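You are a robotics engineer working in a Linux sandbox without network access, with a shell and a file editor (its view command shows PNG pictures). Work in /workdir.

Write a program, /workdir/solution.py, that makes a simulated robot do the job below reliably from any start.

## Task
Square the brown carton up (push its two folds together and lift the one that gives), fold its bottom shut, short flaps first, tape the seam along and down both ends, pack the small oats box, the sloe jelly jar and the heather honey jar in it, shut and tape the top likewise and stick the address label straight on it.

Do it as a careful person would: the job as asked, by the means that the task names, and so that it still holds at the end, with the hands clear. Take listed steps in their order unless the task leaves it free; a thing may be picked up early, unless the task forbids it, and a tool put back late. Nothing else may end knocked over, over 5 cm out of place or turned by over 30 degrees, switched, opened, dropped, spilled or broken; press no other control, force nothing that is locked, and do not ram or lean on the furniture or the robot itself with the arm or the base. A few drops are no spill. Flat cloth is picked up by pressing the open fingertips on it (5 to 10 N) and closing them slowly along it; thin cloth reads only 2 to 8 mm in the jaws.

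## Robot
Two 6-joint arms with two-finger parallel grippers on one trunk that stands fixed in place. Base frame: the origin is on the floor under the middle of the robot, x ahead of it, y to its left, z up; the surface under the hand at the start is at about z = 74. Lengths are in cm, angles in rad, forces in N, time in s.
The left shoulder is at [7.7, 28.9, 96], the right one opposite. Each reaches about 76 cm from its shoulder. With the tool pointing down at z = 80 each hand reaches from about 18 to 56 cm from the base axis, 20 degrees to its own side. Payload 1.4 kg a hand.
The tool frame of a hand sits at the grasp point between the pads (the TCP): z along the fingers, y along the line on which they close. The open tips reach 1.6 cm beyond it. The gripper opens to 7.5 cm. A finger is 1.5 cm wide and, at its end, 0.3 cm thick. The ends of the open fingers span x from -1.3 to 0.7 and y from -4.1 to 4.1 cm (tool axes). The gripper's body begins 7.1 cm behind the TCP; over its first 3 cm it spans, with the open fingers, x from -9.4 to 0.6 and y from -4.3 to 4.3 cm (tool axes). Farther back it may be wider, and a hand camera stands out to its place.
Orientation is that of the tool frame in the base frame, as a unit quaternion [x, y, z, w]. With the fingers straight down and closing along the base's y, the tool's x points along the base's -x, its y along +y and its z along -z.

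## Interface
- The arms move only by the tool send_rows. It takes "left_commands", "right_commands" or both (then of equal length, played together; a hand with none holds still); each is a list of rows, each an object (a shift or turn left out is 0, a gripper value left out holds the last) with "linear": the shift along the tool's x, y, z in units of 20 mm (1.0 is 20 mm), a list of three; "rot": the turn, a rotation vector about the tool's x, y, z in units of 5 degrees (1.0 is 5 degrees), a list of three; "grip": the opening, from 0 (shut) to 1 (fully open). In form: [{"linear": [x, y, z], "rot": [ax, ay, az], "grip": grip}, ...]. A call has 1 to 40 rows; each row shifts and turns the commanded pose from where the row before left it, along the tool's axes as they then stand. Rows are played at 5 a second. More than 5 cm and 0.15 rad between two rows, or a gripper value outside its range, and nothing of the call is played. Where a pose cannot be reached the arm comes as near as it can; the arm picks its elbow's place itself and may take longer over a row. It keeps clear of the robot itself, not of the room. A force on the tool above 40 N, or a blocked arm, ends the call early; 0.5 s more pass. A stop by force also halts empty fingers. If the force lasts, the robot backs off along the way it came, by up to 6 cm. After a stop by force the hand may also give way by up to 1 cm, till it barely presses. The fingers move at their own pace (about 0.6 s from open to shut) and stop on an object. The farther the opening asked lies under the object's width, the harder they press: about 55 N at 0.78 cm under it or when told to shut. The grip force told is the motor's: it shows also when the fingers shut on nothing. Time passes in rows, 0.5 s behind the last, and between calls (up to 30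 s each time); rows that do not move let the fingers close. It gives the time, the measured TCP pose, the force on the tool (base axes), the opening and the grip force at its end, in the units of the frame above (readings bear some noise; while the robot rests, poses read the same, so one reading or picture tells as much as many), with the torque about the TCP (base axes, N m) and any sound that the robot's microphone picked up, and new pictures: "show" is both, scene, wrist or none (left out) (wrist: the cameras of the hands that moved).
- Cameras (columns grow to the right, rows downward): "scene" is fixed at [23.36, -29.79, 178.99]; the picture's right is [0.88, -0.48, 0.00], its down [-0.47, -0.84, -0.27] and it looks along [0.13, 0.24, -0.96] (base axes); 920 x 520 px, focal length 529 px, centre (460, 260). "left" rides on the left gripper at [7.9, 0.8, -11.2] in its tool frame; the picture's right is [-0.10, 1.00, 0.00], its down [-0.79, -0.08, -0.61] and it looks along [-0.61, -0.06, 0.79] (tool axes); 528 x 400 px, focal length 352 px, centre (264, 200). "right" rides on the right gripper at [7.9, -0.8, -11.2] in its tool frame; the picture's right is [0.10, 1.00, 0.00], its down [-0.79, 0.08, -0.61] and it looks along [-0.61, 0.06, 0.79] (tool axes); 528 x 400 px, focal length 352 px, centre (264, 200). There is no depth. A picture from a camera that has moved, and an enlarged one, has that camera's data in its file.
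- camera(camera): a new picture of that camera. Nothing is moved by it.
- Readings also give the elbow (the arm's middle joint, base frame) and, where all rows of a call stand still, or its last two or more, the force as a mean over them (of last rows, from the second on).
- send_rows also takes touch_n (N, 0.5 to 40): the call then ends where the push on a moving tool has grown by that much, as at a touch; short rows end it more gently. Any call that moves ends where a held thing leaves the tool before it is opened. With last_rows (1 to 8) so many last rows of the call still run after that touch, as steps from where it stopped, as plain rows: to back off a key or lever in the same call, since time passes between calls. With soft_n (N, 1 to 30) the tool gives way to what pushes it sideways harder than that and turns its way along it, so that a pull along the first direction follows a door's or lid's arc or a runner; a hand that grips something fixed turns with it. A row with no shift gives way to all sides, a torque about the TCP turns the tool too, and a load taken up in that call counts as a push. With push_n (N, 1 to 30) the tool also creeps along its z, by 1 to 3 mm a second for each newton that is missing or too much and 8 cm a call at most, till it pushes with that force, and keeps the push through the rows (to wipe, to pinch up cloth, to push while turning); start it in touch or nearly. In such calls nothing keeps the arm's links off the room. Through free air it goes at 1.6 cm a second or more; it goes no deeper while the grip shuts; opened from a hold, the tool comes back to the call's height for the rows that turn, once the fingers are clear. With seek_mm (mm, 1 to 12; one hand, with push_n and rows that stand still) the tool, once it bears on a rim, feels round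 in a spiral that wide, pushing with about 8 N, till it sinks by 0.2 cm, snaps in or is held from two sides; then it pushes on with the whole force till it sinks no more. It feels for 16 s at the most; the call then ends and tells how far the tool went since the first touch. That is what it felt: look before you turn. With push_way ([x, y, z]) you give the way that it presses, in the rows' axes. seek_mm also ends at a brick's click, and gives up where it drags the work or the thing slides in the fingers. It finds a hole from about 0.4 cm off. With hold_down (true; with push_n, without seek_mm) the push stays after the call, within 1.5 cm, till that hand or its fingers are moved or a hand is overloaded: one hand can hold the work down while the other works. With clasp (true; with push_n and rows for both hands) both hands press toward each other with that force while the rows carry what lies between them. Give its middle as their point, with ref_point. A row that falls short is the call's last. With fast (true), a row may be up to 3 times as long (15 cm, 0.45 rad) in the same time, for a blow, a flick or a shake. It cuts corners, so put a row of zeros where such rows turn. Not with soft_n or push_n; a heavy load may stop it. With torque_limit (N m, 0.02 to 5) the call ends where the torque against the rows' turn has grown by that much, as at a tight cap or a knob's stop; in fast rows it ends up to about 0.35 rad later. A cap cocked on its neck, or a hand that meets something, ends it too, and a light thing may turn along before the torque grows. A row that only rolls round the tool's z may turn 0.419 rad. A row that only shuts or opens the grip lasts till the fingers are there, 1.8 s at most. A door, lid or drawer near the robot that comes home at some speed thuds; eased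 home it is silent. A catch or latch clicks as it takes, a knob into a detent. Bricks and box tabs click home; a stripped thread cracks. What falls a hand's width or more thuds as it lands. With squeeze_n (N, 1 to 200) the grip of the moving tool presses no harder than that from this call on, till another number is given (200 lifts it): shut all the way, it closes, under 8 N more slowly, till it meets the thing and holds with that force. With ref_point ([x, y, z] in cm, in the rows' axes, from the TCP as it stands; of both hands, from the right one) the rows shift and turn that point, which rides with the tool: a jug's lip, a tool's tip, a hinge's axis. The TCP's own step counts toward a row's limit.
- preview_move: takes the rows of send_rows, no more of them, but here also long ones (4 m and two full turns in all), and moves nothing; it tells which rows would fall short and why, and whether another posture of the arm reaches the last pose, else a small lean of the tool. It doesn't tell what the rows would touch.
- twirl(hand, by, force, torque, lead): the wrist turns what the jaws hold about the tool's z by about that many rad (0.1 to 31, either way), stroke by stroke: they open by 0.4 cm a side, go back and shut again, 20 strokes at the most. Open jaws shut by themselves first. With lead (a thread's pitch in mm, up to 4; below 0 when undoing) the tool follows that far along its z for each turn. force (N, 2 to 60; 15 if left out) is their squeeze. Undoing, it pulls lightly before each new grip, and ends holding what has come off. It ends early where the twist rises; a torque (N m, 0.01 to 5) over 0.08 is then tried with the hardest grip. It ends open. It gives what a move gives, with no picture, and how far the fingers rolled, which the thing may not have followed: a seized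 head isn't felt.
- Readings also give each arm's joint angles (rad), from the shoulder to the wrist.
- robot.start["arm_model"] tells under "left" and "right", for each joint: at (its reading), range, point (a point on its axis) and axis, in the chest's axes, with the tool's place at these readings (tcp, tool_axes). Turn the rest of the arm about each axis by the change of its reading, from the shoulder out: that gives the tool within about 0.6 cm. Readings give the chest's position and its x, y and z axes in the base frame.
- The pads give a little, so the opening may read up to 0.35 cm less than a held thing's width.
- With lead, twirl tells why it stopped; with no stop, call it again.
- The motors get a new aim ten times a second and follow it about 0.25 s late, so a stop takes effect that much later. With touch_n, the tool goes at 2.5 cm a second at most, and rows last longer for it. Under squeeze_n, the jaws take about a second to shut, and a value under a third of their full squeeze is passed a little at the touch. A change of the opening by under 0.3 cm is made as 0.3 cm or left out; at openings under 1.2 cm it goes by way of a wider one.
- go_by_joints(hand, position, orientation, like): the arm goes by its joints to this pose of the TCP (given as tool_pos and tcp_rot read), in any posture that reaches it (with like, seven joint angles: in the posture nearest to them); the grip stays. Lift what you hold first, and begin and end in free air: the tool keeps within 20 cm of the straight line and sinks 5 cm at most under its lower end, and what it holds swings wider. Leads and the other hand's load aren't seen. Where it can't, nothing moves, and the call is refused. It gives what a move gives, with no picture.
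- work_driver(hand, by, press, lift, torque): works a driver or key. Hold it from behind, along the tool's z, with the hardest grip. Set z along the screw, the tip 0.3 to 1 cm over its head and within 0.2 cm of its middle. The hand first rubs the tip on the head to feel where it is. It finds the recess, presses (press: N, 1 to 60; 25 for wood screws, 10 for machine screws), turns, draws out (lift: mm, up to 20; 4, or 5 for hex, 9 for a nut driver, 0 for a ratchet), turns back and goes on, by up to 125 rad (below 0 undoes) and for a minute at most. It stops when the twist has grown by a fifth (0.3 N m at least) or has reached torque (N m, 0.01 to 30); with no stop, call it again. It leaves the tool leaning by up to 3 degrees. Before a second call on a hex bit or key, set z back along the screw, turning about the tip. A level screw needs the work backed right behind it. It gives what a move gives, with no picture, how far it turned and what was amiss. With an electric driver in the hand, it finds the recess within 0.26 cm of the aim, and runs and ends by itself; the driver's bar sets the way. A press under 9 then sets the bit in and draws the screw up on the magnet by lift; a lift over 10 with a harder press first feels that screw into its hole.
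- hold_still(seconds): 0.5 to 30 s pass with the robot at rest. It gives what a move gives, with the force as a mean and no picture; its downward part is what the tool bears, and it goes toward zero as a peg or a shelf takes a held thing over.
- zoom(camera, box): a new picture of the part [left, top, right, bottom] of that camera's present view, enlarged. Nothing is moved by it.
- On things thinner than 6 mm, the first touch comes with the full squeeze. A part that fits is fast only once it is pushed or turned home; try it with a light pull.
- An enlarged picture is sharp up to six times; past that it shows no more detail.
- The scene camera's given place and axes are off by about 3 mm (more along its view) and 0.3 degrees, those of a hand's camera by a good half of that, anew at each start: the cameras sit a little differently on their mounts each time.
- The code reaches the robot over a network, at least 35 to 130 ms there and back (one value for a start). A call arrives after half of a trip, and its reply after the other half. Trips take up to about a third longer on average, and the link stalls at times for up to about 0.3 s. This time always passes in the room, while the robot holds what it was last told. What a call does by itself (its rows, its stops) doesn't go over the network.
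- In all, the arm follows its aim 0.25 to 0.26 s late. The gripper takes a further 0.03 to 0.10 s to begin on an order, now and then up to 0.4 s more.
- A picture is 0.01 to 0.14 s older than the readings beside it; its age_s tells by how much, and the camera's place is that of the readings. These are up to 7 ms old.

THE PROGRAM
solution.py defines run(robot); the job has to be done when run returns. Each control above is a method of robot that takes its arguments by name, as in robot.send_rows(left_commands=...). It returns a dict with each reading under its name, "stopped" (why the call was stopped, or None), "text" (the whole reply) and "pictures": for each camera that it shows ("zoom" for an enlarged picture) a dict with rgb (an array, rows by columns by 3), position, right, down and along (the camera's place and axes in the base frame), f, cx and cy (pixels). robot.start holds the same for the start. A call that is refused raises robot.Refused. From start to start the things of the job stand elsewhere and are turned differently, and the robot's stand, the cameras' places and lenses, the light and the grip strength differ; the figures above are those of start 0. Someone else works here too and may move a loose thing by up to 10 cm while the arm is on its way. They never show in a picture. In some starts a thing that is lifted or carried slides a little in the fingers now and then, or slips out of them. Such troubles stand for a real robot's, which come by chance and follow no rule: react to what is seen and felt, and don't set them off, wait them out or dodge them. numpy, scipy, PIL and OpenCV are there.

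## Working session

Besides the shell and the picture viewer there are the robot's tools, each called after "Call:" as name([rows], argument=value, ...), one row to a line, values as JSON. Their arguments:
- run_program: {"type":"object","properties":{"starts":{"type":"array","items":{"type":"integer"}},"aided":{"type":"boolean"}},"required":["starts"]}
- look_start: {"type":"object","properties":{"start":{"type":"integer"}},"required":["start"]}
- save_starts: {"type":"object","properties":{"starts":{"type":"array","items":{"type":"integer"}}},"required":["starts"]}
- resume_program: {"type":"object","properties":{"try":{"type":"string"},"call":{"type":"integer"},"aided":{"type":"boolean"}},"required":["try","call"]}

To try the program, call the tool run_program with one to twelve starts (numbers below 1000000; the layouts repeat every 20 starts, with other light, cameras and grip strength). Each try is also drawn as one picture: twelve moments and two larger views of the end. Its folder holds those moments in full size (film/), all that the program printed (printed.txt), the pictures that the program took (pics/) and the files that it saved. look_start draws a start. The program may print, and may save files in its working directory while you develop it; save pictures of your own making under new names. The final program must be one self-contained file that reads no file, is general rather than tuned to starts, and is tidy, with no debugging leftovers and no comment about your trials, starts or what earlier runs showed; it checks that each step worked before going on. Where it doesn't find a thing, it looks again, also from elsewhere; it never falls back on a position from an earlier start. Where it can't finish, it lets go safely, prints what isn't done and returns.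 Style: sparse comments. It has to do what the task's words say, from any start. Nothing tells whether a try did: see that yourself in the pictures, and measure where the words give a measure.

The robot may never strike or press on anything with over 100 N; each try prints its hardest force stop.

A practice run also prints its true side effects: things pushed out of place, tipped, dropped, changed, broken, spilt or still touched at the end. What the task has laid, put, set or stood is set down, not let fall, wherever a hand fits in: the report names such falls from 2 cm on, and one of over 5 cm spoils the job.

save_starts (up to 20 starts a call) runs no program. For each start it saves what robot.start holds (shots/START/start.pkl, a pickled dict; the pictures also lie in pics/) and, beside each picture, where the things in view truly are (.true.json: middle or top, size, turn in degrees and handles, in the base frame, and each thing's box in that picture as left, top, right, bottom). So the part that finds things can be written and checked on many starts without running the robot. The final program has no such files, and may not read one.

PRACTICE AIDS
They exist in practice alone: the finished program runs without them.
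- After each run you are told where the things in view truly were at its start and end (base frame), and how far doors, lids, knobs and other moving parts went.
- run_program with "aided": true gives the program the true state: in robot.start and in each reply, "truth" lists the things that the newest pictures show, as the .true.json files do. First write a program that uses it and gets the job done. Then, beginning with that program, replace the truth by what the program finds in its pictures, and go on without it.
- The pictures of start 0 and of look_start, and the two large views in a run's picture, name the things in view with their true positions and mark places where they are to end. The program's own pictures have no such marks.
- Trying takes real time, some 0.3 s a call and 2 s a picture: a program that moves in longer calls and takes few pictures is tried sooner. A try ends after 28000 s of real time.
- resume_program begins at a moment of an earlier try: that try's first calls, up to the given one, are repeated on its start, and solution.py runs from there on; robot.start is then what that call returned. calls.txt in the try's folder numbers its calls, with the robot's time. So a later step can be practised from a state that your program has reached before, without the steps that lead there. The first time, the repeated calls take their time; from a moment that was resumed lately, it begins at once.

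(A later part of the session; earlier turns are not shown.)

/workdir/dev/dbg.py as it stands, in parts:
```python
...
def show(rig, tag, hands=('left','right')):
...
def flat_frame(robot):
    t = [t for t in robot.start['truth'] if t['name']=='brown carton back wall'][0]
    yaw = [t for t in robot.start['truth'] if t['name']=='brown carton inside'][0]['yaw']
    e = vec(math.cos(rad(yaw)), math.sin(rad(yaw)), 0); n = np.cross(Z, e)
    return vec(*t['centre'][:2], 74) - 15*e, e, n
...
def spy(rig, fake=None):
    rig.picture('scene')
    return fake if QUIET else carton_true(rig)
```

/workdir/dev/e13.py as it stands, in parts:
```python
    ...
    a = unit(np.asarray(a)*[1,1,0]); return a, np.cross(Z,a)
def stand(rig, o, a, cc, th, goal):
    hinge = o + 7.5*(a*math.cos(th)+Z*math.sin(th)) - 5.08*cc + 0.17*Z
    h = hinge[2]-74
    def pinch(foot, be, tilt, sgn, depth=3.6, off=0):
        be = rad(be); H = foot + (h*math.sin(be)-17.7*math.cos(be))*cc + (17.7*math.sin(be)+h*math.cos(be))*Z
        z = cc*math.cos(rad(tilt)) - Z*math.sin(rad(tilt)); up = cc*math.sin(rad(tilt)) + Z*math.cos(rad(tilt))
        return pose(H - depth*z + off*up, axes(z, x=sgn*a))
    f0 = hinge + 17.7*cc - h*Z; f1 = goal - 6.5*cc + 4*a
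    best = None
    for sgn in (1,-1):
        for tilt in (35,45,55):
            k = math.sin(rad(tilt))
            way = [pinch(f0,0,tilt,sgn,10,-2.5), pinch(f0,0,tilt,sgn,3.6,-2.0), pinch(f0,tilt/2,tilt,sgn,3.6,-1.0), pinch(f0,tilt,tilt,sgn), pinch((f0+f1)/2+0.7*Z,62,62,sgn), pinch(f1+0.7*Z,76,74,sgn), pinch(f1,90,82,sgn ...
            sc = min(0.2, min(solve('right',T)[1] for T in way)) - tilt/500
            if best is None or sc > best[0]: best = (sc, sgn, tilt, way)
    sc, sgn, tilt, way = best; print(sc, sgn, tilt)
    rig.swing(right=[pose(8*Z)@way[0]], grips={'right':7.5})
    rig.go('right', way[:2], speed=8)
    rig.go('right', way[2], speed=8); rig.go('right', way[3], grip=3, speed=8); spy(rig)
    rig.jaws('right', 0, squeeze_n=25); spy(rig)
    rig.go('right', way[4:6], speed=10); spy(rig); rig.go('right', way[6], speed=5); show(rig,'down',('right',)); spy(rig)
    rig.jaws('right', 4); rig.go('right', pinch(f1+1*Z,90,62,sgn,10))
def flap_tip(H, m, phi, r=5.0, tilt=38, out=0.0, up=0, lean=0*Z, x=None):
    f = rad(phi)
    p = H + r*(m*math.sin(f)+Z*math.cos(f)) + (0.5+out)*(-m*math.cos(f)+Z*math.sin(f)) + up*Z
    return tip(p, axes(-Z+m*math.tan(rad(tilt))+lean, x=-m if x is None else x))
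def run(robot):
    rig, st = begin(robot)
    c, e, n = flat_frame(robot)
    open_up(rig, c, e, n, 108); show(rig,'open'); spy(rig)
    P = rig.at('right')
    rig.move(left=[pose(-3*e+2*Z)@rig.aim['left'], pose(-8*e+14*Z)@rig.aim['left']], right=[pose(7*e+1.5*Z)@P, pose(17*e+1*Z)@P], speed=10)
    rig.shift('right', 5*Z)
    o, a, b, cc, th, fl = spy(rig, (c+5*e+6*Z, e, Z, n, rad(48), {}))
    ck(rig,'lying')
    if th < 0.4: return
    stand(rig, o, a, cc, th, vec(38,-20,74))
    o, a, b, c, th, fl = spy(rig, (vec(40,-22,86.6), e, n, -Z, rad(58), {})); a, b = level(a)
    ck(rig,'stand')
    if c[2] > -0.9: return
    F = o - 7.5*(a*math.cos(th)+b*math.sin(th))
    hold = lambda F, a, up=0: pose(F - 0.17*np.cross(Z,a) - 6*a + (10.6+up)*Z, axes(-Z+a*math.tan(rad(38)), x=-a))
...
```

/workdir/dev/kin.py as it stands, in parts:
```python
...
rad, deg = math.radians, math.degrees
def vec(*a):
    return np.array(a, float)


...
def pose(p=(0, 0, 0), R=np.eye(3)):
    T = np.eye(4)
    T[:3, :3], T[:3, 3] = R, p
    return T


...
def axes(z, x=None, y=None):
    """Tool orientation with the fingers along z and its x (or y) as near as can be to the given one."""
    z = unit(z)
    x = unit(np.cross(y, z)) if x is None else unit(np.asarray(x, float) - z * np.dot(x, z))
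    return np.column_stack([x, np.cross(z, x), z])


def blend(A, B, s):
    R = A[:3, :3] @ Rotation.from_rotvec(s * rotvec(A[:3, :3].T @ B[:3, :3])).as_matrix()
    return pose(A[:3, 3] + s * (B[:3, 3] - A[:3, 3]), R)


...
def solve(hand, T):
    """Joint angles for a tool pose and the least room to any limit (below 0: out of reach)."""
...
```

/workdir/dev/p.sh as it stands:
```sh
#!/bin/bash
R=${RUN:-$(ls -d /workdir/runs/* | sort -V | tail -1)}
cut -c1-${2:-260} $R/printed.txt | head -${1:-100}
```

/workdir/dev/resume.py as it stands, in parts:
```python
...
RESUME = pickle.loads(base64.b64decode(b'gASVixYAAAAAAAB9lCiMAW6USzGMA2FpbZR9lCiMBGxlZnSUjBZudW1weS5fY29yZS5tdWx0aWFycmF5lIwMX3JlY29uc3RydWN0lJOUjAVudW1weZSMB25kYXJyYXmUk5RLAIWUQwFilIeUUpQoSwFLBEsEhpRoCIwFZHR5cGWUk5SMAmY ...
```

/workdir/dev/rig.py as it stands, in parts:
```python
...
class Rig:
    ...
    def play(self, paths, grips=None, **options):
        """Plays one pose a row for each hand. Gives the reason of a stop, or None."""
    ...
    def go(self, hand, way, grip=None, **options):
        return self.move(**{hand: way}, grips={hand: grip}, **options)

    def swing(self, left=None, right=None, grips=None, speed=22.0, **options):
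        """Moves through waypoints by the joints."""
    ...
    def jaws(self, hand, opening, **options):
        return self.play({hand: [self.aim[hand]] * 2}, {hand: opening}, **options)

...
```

Call:
run_program(starts=[18], aided=true)

```text
start 18: the program ran to its end; ended at 40 s after 28 calls; force stops 0; side effects: none; picture: runs/029_start18/film.png
truly, at the start (base frame, cm): brown carton middle [35.8, -14.1, 74.2], turned -90.0 degrees; small oats box middle [36.4, 14.4, 75.8], turned -87.0 degrees; brown carton inside top [31.3, -14.1, 81.8], turned -90.0 degrees; sloe jelly jar middle [28.1, 10.5, 77.1], turned -88.0 degrees; heather honey jar middle [25.6, 23.6, 77.1], turned 91.0 degrees; address label middle [51.6, 17.3, 81.5], turned -62.0 degrees; brown carton left bottom flap middle [27.3, -10.6, 74.8], turned to 0.0 degrees (shut 90.0, open 0.0); brown carton left wall middle [35.8, -10.6, 74.8], turned to 2.0 degrees (shut 90.0, open 0.0); brown carton front bottom flap middle [26.9, -14.1, 74.2], turned to 0.0 degrees (shut 90.0, open 0.0); brown carton left top flap middle [44.3, -10.6, 74.8], turned to 0.0 degrees (shut 90.0, open 0.0); brown carton front top flap middle [44.7, -14.1, 74.2], turned to 0.0 degrees (shut 90.0, open 0.0); brown carton back bottom flap middle [27.0, -29.1, 75.1], turned to 0.0 degrees (shut 90.0, open 0.0); brown carton back wall middle [35.9, -29.1, 75.1], turned to 178.0 degrees (shut 90.0, open 0.0); brown carton back top flap middle [44.7, -29.1, 75.1], turned to 0.0 degrees (shut 90.0, open 0.0); label feeder middle [53.9, 18.5, 77.7], turned -62.0 degrees; carton leaflet middle [68.9, -29.4, 87.3], turned -89.0 degrees
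truly, at the end (base frame, cm): brown carton middle [34.7, -8.8, 74.2], turned -89.0 degrees; small oats box middle [36.4, 14.4, 75.8], turned -87.0 degrees; brown carton inside top [30.2, -8.9, 81.8], turned -89.0 degrees; sloe jelly jar middle [28.1, 10.5, 77.1], turned -88.0 degrees; heather honey jar middle [25.6, 23.6, 77.1], turned 91.0 degrees; address label middle [51.6, 17.3, 81.5], turned -62.0 degrees; brown carton left wall middle [34.6, -3.9, 78.7], turned to 33.9 degrees (shut 90.0, open 0.0); brown carton left top flap middle [43.1, -3.8, 78.6], turned to 1.3 degrees (shut 90.0, open 0.0); brown carton left bottom flap middle [26.1, -4.0, 78.7], turned to 0.0 degrees (shut 90.0, open 0.0); brown carton back wall middle [34.8, -21.2, 82.9], turned to 146.1 degrees (shut 90.0, open 0.0); brown carton back top flap middle [43.7, -21.1, 82.9], turned to 0.0 degrees (shut 90.0, open 0.0); brown carton back bottom flap middle [25.9, -21.4, 82.9], turned to 0.4 degrees (shut 90.0, open 0.0); brown carton front top flap middle [43.5, -8.7, 74.2], turned to 0.1 degrees (shut 90.0, open 0.0); brown carton front bottom flap middle [25.8, -8.9, 74.2], turned to 0.1 degrees (shut 90.0, open 0.0); label feeder middle [53.9, 18.5, 77.7], turned -62.0 degrees; brown carton right bottom flap middle [26.4, -26.2, 78.4], turned to -0.0 degrees (shut 90.0, open 0.0)
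truly, parts that move: brown carton left bottom flap turns from 90 (shut) to 0 (open) degrees: 0 at the start, 0 to 0 on the way, 0 at the end; brown carton left wall turns from 90 (shut) to 0 (open) degrees: 2 at the start, 2 to 101.1 on the way, 33.9 at the end; brown carton front bottom flap turns from 90 (shut) to 0 (open) degrees: 0 at the start, 0 to 0.1 on the way, 0.1 at the end; brown carton left top flap turns from 90 (shut) to 0 (open) degrees: 0 at the start, 0 to 2.7 on the way, 1.3 at the end; brown carton front top flap turns from 90 (shut) to 0 (open) degrees: 0 at the start, 0 to 0.2 on the way, 0.1 at the end; brown carton back bottom flap turns from 90 (shut) to 0 (open) degrees: 0 at the start, 0 to 0.4 on the way, 0.4 at the end; brown carton back wall turns from 90 (shut) to 0 (open) degrees: 178 at the start, 78.9 to 178 on the way, 146.1 at the end; brown carton back top flap turns from 90 (shut) to 0 (open) degrees: 0 at the start, 0 to 0 on the way, 0 at the end
h 0.40981228677492254
[12.6] 9 | l [35.4 -1.  75.7] e[ 0.3  6.5 -4.5] r17.6 F[-1 25  6] w0.00 | r [ 35.6 -37.4  77.6] e[  3.9 -11.7  -1.5] r29.8 F[  0 -26   2] w0.00
   carton o[ 35.6 -19.5  75.5] yaw-88 c[1.   0.03 0.  ] th8.5 cost0.01 fB=0 kB=0 lB=0 fT=0 kT=-0 lT=0
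[17.3] open | l [35.4 -0.1 75.3] e[ 0.7 -0.6  2.1] r4.2 F[-1  3  7] w0.00 | r [ 35.5 -20.4  88.8] e[ 0.  -1.6 -0.6] r3.1 F[ 2 -6  3] w0.00
   carton o[34.6 -9.4 83.3] yaw-91 c[ 1.   -0.01  0.02] th101.1 cost0.03 fB=0 lB=0 rB=-0 fT=0 kT=0 lT=3 rT=-0
   carton o[ 34.6 -14.6  79.2] yaw-89 c[1.   0.02 0.  ] th40.3 cost0.02 fB=0 kB=0 lB=0 rB=-0 fT=0 kT=0 lT=1
-- ck lying call 14
0.09000000000000001 1 55
   carton o[ 34.7 -15.   78.5] yaw-89 c[ 1.    0.01 -0.  ] th33.9 cost0.01 fB=0 kB=0 lB=0 rB=-0 fT=0 kT=0 lT=1
   carton o[ 34.7 -15.   78.5] yaw-89 c[ 1.    0.01 -0.  ] th33.9 cost0.01 fB=0 kB=0 lB=0 rB=-0 fT=0 kT=0 lT=1
   carton o[ 34.7 -15.   78.5] yaw-89 c[ 1.    0.01 -0.  ] th33.9 cost0.01 fB=0 kB=0 lB=0 rB=-0 fT=0 kT=0 lT=1
[37.3] down | r [ 41.1 -24.1  95.3] e[-0.2 -0.1  0. ] r0.6 F[-2 -1 -1] w0.00
   carton o[ 34.7 -15.   78.5] yaw-89 c[ 1.    0.01 -0.  ] th33.9 cost0.01 fB=0 kB=0 lB=0 rB=-0 fT=0 kT=0 lT=1
   carton o[ 34.7 -15.   78.5] yaw-89 c[ 1.    0.01 -0.  ] th33.9 cost0.01 fB=0 kB=0 lB=0 rB=-0 fT=0 kT=0 lT=1
-- ck stand call 28
```

```bash
cd /workdir/dev; python3 - <<'E'
s=open('e13.py').read()
i=s.index("def stand("); j=s.index("def flap_tip")
s=s[:i]+'''def stand(rig, o, a, cc, th, goal):
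    edge = o + 7.5*(a*math.cos(th)+Z*math.sin(th)) - 12.6*cc - 1*a
    h = edge[2]-74
    def pinch(foot, be, tilt, sgn, w, L=4.0, off=0):
        be = rad(be); Q = foot + (h*math.sin(be)-25.2*math.cos(be))*cc + (25.2*math.sin(be)+h*math.cos(be))*Z
        z = cc*math.cos(rad(tilt)) - Z*math.sin(rad(tilt)); up = cc*math.sin(rad(tilt)) + Z*math.cos(rad(tilt))
        return pose(Q + (L-1.6)*z + (w/2-off)*up, axes(z, x=sgn*a))
    f0 = edge + 25.2*cc - h*Z; f1 = goal - 6.5*cc + 4*a
    best = None
    for sgn in (1,-1):
        for t in (35,45,55):
            ws = [min(7.5, 4*math.tan(rad(t*k))+0.9) for k in (1,0.75,0.5,0.25,0)]
            way = [pinch(f0,0,t,sgn,7.5,-4,2.3), pinch(f0,0,t,sgn,7.5,1,2.3)] + [pinch(f0,t*k/4,t,sgn,w) for k,w in enumerate(ws)]
            way += [pinch((f0+f1)/2+0.7*Z,62,62,sgn,0), pinch(f1+0.7*Z,76,74,sgn,0), pinch(f1,90,82,sgn,0)]
            sc = min(0.2, min(solve('right',T)[1] for T in way)) - t/500
            if best is None or sc > best[0]: best = (sc, sgn, t, way, ws)
    sc, sgn, tilt, way, ws = best; print(sc, sgn, tilt)
    rig.swing(right=[pose(4*Z)@way[0]], grips={'right':7.5})
    rig.go('right', way[:3], speed=8)
    path = [blend(A,B,s) for A,B in zip(way[2:6],way[3:7]) for s in (.25,.5,.75,1)]
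    rig.play({'right':path}, {'right':np.interp(np.arange(1,17)/4,range(5),ws)}); spy(rig)
    rig.jaws('right', 0, squeeze_n=25); show(rig,'pinch',('right',)); spy(rig)
    rig.go('right', way[7:9], speed=10); spy(rig); rig.go('right', way[9], speed=5); show(rig,'down',('right',)); spy(rig)
    rig.jaws('right', 4); rig.go('right', pinch(f1+1*Z,90,66,sgn,0,-2.5))
'''+s[j:]
s=s.replace("    c, e, n = flat_frame(robot)\n    open_up","    c, e, n = (None,-Y,X) if RESUME else flat_frame(robot)\n    if not RESUME: first(rig,c,e,n)\n    second(rig,vec(35,-14,74),e,n)\ndef first(rig,c,e,n):\n    open_up").replace("    o, a, b, cc, th, fl = spy(rig, (c+5*e","def second(rig,c,e,n):\n    o, a, b, cc, th, fl = spy(rig, (c+5*e")
open('e13.py','w').write(s)
E
python3 res.py 29 lying; ./build.sh kin.py rig.py dbg.py resume.py e_open.py e13.py; python3 mock.py 18
```

```text
029_start18 call 14
built
0.09000000000000001 1 55
MOCK call 15 right room 0.00 [-0.52  0.59  1.    1.53  0.82 -1.45] [ 45.8 -43.2 101.1]
mock time 60 calls 59
```

Call:
resume_program(try="029_start18", call=14, aided=true)

```text
start 18: the program crashed; ended at 26 s after 4 calls; force stops 0; side effects: none; picture: runs/030_start18/film.png
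truly, at the start (base frame, cm): brown carton middle [35.8, -14.1, 74.2], turned -90.0 degrees; small oats box middle [36.4, 14.4, 75.8], turned -87.0 degrees; brown carton inside top [31.3, -14.1, 81.8], turned -90.0 degrees; sloe jelly jar middle [28.1, 10.5, 77.1], turned -88.0 degrees; heather honey jar middle [25.6, 23.6, 77.1], turned 91.0 degrees; address label middle [51.6, 17.3, 81.5], turned -62.0 degrees; brown carton left bottom flap middle [27.3, -10.6, 74.8], turned to 0.0 degrees (shut 90.0, open 0.0); brown carton left wall middle [35.8, -10.6, 74.8], turned to 2.0 degrees (shut 90.0, open 0.0); brown carton front bottom flap middle [26.9, -14.1, 74.2], turned to 0.0 degrees (shut 90.0, open 0.0); brown carton left top flap middle [44.3, -10.6, 74.8], turned to 0.0 degrees (shut 90.0, open 0.0); brown carton front top flap middle [44.7, -14.1, 74.2], turned to 0.0 degrees (shut 90.0, open 0.0); brown carton back bottom flap middle [27.0, -29.1, 75.1], turned to 0.0 degrees (shut 90.0, open 0.0); brown carton back wall middle [35.9, -29.1, 75.1], turned to 178.0 degrees (shut 90.0, open 0.0); brown carton back top flap middle [44.7, -29.1, 75.1], turned to 0.0 degrees (shut 90.0, open 0.0); label feeder middle [53.9, 18.5, 77.7], turned -62.0 degrees; carton leaflet middle [68.9, -29.4, 87.3], turned -89.0 degrees
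truly, at the end (base frame, cm): brown carton middle [34.5, -8.9, 74.2], turned -89.0 degrees; small oats box middle [36.4, 14.4, 75.8], turned -87.0 degrees; brown carton inside top [30.0, -9.0, 81.8], turned -89.0 degrees; sloe jelly jar middle [28.1, 10.5, 77.1], turned -88.0 degrees; heather honey jar middle [25.6, 23.6, 77.1], turned 91.0 degrees; address label middle [51.6, 17.3, 81.5], turned -62.0 degrees; brown carton back bottom flap middle [25.8, -20.5, 84.2], turned to 0.0 degrees (shut 90.0, open 0.0); brown carton left wall middle [34.4, -3.5, 79.4], turned to 40.1 degrees (shut 90.0, open 0.0); brown carton left top flap middle [42.9, -3.4, 79.3], turned to 1.3 degrees (shut 90.0, open 0.0); brown carton left bottom flap middle [25.9, -3.7, 79.4], turned to 0.0 degrees (shut 90.0, open 0.0); brown carton right bottom flap middle [26.3, -25.9, 79.0], turned to -0.0 degrees (shut 90.0, open 0.0); brown carton back wall middle [34.7, -20.4, 84.2], turned to 139.9 degrees (shut 90.0, open 0.0); brown carton front bottom flap middle [25.6, -9.1, 74.2], turned to 0.1 degrees (shut 90.0, open 0.0); brown carton front top flap middle [43.4, -8.8, 74.2], turned to 0.1 degrees (shut 90.0, open 0.0); label feeder middle [53.9, 18.5, 77.7], turned -62.0 degrees; brown carton back top flap middle [43.5, -20.2, 84.2], turned to 0.0 degrees (shut 90.0, open 0.0)
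truly, parts that move: brown carton left bottom flap turns from 90 (shut) to 0 (open) degrees: 0 at the start, 0 to 0 on the way, 0 at the end; brown carton left wall turns from 90 (shut) to 0 (open) degrees: 2 at the start, 2 to 101.1 on the way, 40.1 at the end; brown carton front bottom flap turns from 90 (shut) to 0 (open) degrees: 0 at the start, 0 to 0.1 on the way, 0.1 at the end; brown carton left top flap turns from 90 (shut) to 0 (open) degrees: 0 at the start, 0 to 2.7 on the way, 1.3 at the end; brown carton front top flap turns from 90 (shut) to 0 (open) degrees: 0 at the start, 0 to 0.2 on the way, 0.1 at the end; brown carton back bottom flap turns from 90 (shut) to 0 (open) degrees: 0 at the start, 0 to 0 on the way, 0 at the end; brown carton back wall turns from 90 (shut) to 0 (open) degrees: 178 at the start, 78.9 to 178 on the way, 139.9 at the end; brown carton back top flap turns from 90 (shut) to 0 (open) degrees: 0 at the start, 0 to 0 on the way, 0 at the end
   carton o[ 34.6 -14.6  79.2] yaw-89 c[1.   0.02 0.  ] th40.3 cost0.02 fB=0 kB=0 lB=0 rB=-0 fT=0 kT=0 lT=1
-- ck lying call 15
0.09442134109247644 1 45
Traceback (most recent call last):
  File "solution.py", line 468, in run
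    second(rig,vec(35,-14,74),e,n)
    ~~~~~~^^^^^^^^^^^^^^^^^^^^^^^^
  File "solution.py", line 478, in second
    stand(rig, o, a, cc, th, vec(38,-20,74))
    ~~~~~^^^^^^^^^^^^^^^^^^^^^^^^^^^^^^^^^^^
  File "solution.py", line 456, in stand
    rig.play({'right':path}, {'right':np.interp(np.arange(1,17)/4,range(5),ws)}); spy(rig)
    ~~~~~~~~^^^^^^^^^^^^^^^^^^^^^^^^^^^^^^^^^^^^^^^^^^^^^^^^^^^^^^^^^^^^^^^^^^^^
  File "solution.py", line 151, in play
    self.last = self.robot.send_rows(**call, **options)
                ~~~~~~~~~~~~~~~~~~~~^^^^^^^^^^^^^^^^^^^
  File "solution.py", line 351, in g
    out = f(**k); s.n += 1
Refused: row 1 steps farther than a row can; nothing moved
```

```bash
cd /workdir/dev; ./p.sh 12 150
```

```text
   carton o[ 34.6 -14.6  79.2] yaw-89 c[1.   0.02 0.  ] th40.3 cost0.02 fB=0 kB=0 lB=0 rB=-0 fT=0 kT=0 lT=1
-- ck lying call 15
0.09442134109247644 1 45
Traceback (most recent call last):
  File "solution.py", line 468, in run
    second(rig,vec(35,-14,74),e,n)
    ~~~~~~^^^^^^^^^^^^^^^^^^^^^^^^
  File "solution.py", line 478, in second
```

```bash
cd /workdir/dev; ls; cat kin.py rig.py
```

```text
build.sh
dbg.py
e1.py
e10.py
e11.py
e12.py
e13.py
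e2.py
e3.py
e4.py
e5.py
e6.py
e7.py
e8.py
e9.py
e_open.py
gfit.py
kin.py
lay.py
m.sh
mock.py
mont.py
p.sh
res.py
resume.py
rig.py
s1.py
s2.py
tools.py
import math
import numpy as np
import cv2
from scipy.spatial.transform import Rotation

TABLE = 74.0
X, Y, Z = np.eye(3)
rad, deg = math.radians, math.degrees


def vec(*a):
    return np.array(a, float)


def unit(v):
    v = np.asarray(v, float)
    return v / np.linalg.norm(v)


def wrap(a, period=2 * math.pi):
    return (a + period / 2) % period - period / 2


def turn(axis, angle):
    return Rotation.from_rotvec(unit(axis) * angle).as_matrix()


def rotvec(R):
    return Rotation.from_matrix(R).as_rotvec()


def pose(p=(0, 0, 0), R=np.eye(3)):
    T = np.eye(4)
    T[:3, :3], T[:3, 3] = R, p
    return T


def inv(T):
    return pose(-T[:3, :3].T @ T[:3, 3], T[:3, :3].T)


def apply(T, p):
    return np.asarray(p, float) @ T[:3, :3].T + T[:3, 3]


def axes(z, x=None, y=None):
    """Tool orientation with the fingers along z and its x (or y) as near as can be to the given one."""
    z = unit(z)
    x = unit(np.cross(y, z)) if x is None else unit(np.asarray(x, float) - z * np.dot(x, z))
    return np.column_stack([x, np.cross(z, x), z])


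def blend(A, B, s):
    R = A[:3, :3] @ Rotation.from_rotvec(s * rotvec(A[:3, :3].T @ B[:3, :3])).as_matrix()
    return pose(A[:3, 3] + s * (B[:3, 3] - A[:3, 3]), R)


def gap(A, B):
    return np.linalg.norm(A[:3, 3] - B[:3, 3]), np.linalg.norm(rotvec(A[:3, :3].T @ B[:3, :3]))


# ---------------------------------------------------------------- arm kinematics

UPPER, FORE, BEND, LINK, HAND, OFFSET = 26.4, 25.22, 0.2402, 7.39, 16.68, 4.4
LOW = vec(-2.58, -1.535, 0.035, -1.535, 0.035, -2.059)
HIGH = vec(3.02, 2.059, 3.054, 1.535, 3.106, 2.059)
SIDE = {"left": 1.0, "right": -1.0}


def chain(hand, q):
    """Tool pose and the shoulder, elbow, wrist and hand-joint places for joint angles q."""
    s = SIDE[hand]
    out = vec(math.cos(q[0]), -s * math.sin(q[0]), 0)
    side = np.cross(Z, out)
    lean = lambda a: math.sin(a) * out + math.cos(a) * Z
    shoulder = vec(6, 30 * s, 96) + 2 * out
    elbow = shoulder + UPPER * lean(q[1])
    wrist = elbow + FORE * lean(q[1] + q[2] - BEND)
    d = lean(q[1] + q[2] + q[3])
    joint = wrist + LINK * d
    x0 = np.cross(side, d)
    z = math.sin(q[4]) * d - s * math.cos(q[4]) * side
    x = math.cos(q[5]) * x0 - s * math.sin(q[5]) * np.cross(z, x0)
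    return pose(joint + HAND * z + OFFSET * x, np.column_stack([x, np.cross(z, x), z])), (shoulder, elbow, wrist, joint)


def solve(hand, T):
    """Joint angles for a tool pose and the least room to any limit (below 0: out of reach)."""
    s = SIDE[hand]
    x, z = T[:3, 0], T[:3, 2]
    joint = T[:3, 3] - OFFSET * x - HAND * z - vec(6, 30 * s, 96)
    a = math.atan2(joint[1], joint[0])
    out = vec(math.cos(a), math.sin(a), 0)
    side = vec(-out[1], out[0], 0)
    pitch = wrap(math.atan2(z @ out, z[2]) - 2.4) + 2.4
    d = math.sin(pitch) * out + math.cos(pitch) * Z
    r, h = joint @ out - 2 - LINK * math.sin(pitch), joint[2] - LINK * math.cos(pitch)
    reach = math.hypot(r, h)
    inner = math.acos(max(-1, min(1, (reach ** 2 - UPPER ** 2 - FORE ** 2) / (2 * UPPER * FORE))))
    q1 = wrap(math.atan2(r, h) - 1) + 1 - math.atan2(FORE * math.sin(inner), UPPER + FORE * math.cos(inner))
    x0 = np.cross(side, d)
    q = vec(-s * a, q1, inner + BEND, pitch - q1 - inner - BEND, math.atan2(z @ d, -s * (z @ side)),
            math.atan2(-s * (x @ np.cross(z, x0)), x @ x0))
    room = min((q - LOW).min(), (HIGH - q).min(), (UPPER + FORE - 0.5 - reach) / 10)
    return q, room


# ---------------------------------------------------------------- motion

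DOWN = axes(-Z, x=-X)
OPENING = 7.5


class Failed(Exception):
    pass


class Rig:
    """Keeps both arms' commanded poses and turns waypoints into rows."""

    def __init__(self, robot):
        self.robot, self.last = robot, robot.start
        self.aim = {h: self.at(h) for h in SIDE}
        self.opening = {h: None for h in SIDE}

    def at(self, hand):
        return pose(self.last[hand + "_tool_pos"], Rotation.from_quat(self.last[hand + "_tcp_rot"]).as_matrix())

    def force(self, hand):
        return vec(*self.last[hand + "_contact_force"])

    def width(self, hand):
        return self.last[hand + "_width"]

    def play(self, paths, grips=None, **options):
        """Plays one pose a row for each hand. Gives the reason of a stop, or None."""
        n = max(len(p) for p in paths.values())
        paths = {h: [self.aim[h]] + list(p) + [p[-1]] * (n - len(p)) for h, p in paths.items()}
        for first in range(0, n, 40):
            call = {}
            for h, path in paths.items():
                rows = []
                for i in range(first, min(first + 40, n)):
                    step = inv(path[i]) @ path[i + 1]
                    row = {"linear": (step[:3, 3] / 2).tolist(), "rot": (rotvec(step[:3, :3]) / rad(5)).tolist()}
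                    if grips and grips.get(h) is not None:
                        g = grips[h][min(i, len(grips[h]) - 1)] if np.ndim(grips[h]) else grips[h]
                        row["grip"] = float(np.clip(g / OPENING, 0, 1))
                    rows.append(row)
                call[h + "_commands"] = rows
            self.last = self.robot.send_rows(**call, **options)
            stop = self.last["stopped"] or ("out of reach" if "out of reach" in self.last["text"] else None)
            for h, path in paths.items():
                part = path[first:first + 41]
                self.aim[h] = self.nearest(h, part) if stop else part[-1]
            if "commanded pose is now the measured one" in self.last["text"]:
                self.aim = {h: self.at(h) for h in SIDE}
            if stop:
                return stop
        return None

    def nearest(self, hand, path):
        here = self.at(hand)
        fine = [blend(a, b, s) for a, b in zip(path, path[1:]) for s in np.linspace(0, 1, 11)]
        return min(fine, key=lambda T: gap(T, here)[0] + 5 * gap(T, here)[1])

    def move(self, left=None, right=None, speed=15.0, spin=0.6, grips=None, rest=0, **options):
        """Straight moves through waypoints; with both hands, their legs are played together."""
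        ways = {h: [w] if np.ndim(w) == 2 else list(w) for h, w in (("left", left), ("right", right)) if w is not None}
        legs = max(len(w) for w in ways.values())
        paths, at = {h: [] for h in ways}, dict(self.aim)
        for k in range(legs):
            to = {h: w[min(k, len(w) - 1)] for h, w in ways.items()}
            n = max(max(gap(at[h], to[h])[0] / min(speed / 5, 4.9), gap(at[h], to[h])[1] / min(spin / 5, 0.147)) for h in ways)
            n = max(1, math.ceil(n - 1e-6))
            for h in ways:
                paths[h] += [blend(at[h], to[h], (i + 1) / n) for i in range(n)]
            at.update(to)
        for h in paths:
            paths[h] += [paths[h][-1]] * rest
        return self.play(paths, grips, **options)

    def go(self, hand, way, grip=None, **options):
        return self.move(**{hand: way}, grips={hand: grip}, **options)

    def swing(self, left=None, right=None, grips=None, speed=22.0, **options):
        """Moves through waypoints by the joints."""
        ways = {}
        for h, w in (("left", left), ("right", right)):
            if w is not None:
                qs = [np.clip(solve(h, T)[0], LOW, HIGH) for T in [self.aim[h]] + ([w] if np.ndim(w) == 2 else list(w))]
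                fine = [blend(self.aim[h], chain(h, qs[0])[0], s) for s in np.linspace(0, 1, 21)]
                fine += [chain(h, a + (b - a) * s)[0] for a, b in zip(qs, qs[1:]) for s in np.linspace(0, 1, 101)]
                path, at = [], self.aim[h]
                for T, after in zip(fine, fine[1:]):
                    d, a = gap(at, after)
                    if d > speed / 5 or a > 0.14:
                        path.append(T)
                        at = T
                ways[h] = path + [fine[-1]]
        return self.play(ways, grips, **options)

    def jaws(self, hand, opening, **options):
        return self.play({hand: [self.aim[hand]] * 2}, {hand: opening}, **options)

    def shift(self, hand, by, **options):
        return self.go(hand, pose(by) @ self.aim[hand], **options)

    def settle(self, hand, goal, tries=2, within=0.2):
        """Takes up the lag of the soft joints."""
        for _ in range(tries):
            here = self.at(hand)
            d, a = gap(here, goal)
            if d < within and a < 0.02:
                break
            aim = self.aim[hand]
            self.go(hand, pose(aim[:3, 3] + goal[:3, 3] - here[:3, 3], goal[:3, :3] @ here[:3, :3].T @ aim[:3, :3]))

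    def picture(self, camera, box=None):
        if box is None:
            return self.robot.camera(camera=camera)["pictures"][camera]
        return self.robot.zoom(camera=camera, box=[int(round(b)) for b in box])["pictures"]["zoom"]


def project(pic, p):
    d = np.asarray(p, float) - pic["position"]
    depth = d @ pic["along"]
    return np.stack([pic["cx"] + pic["f"] * (d @ pic["right"]) / depth, pic["cy"] + pic["f"] * (d @ pic["down"]) / depth], -1)


def ray(pic, uv):
    uv = np.asarray(uv, float)
    return (pic["along"] + (uv[..., :1] - pic["cx"]) / pic["f"] * pic["right"] + (uv[..., 1:] - pic["cy"]) / pic["f"] * pic["down"])


def on_level(pic, uv, z):
    d = ray(pic, uv)
    return pic["position"] + d * (z - pic["position"][2]) / d[..., 2:]


def mount(hand):
    s = SIDE[hand]
    return vec(7.9, 0.8 * s, -11.2), axes(vec(-0.61, -0.06 * s, 0.79), x=vec(-0.10 * s, 1, 0))
```

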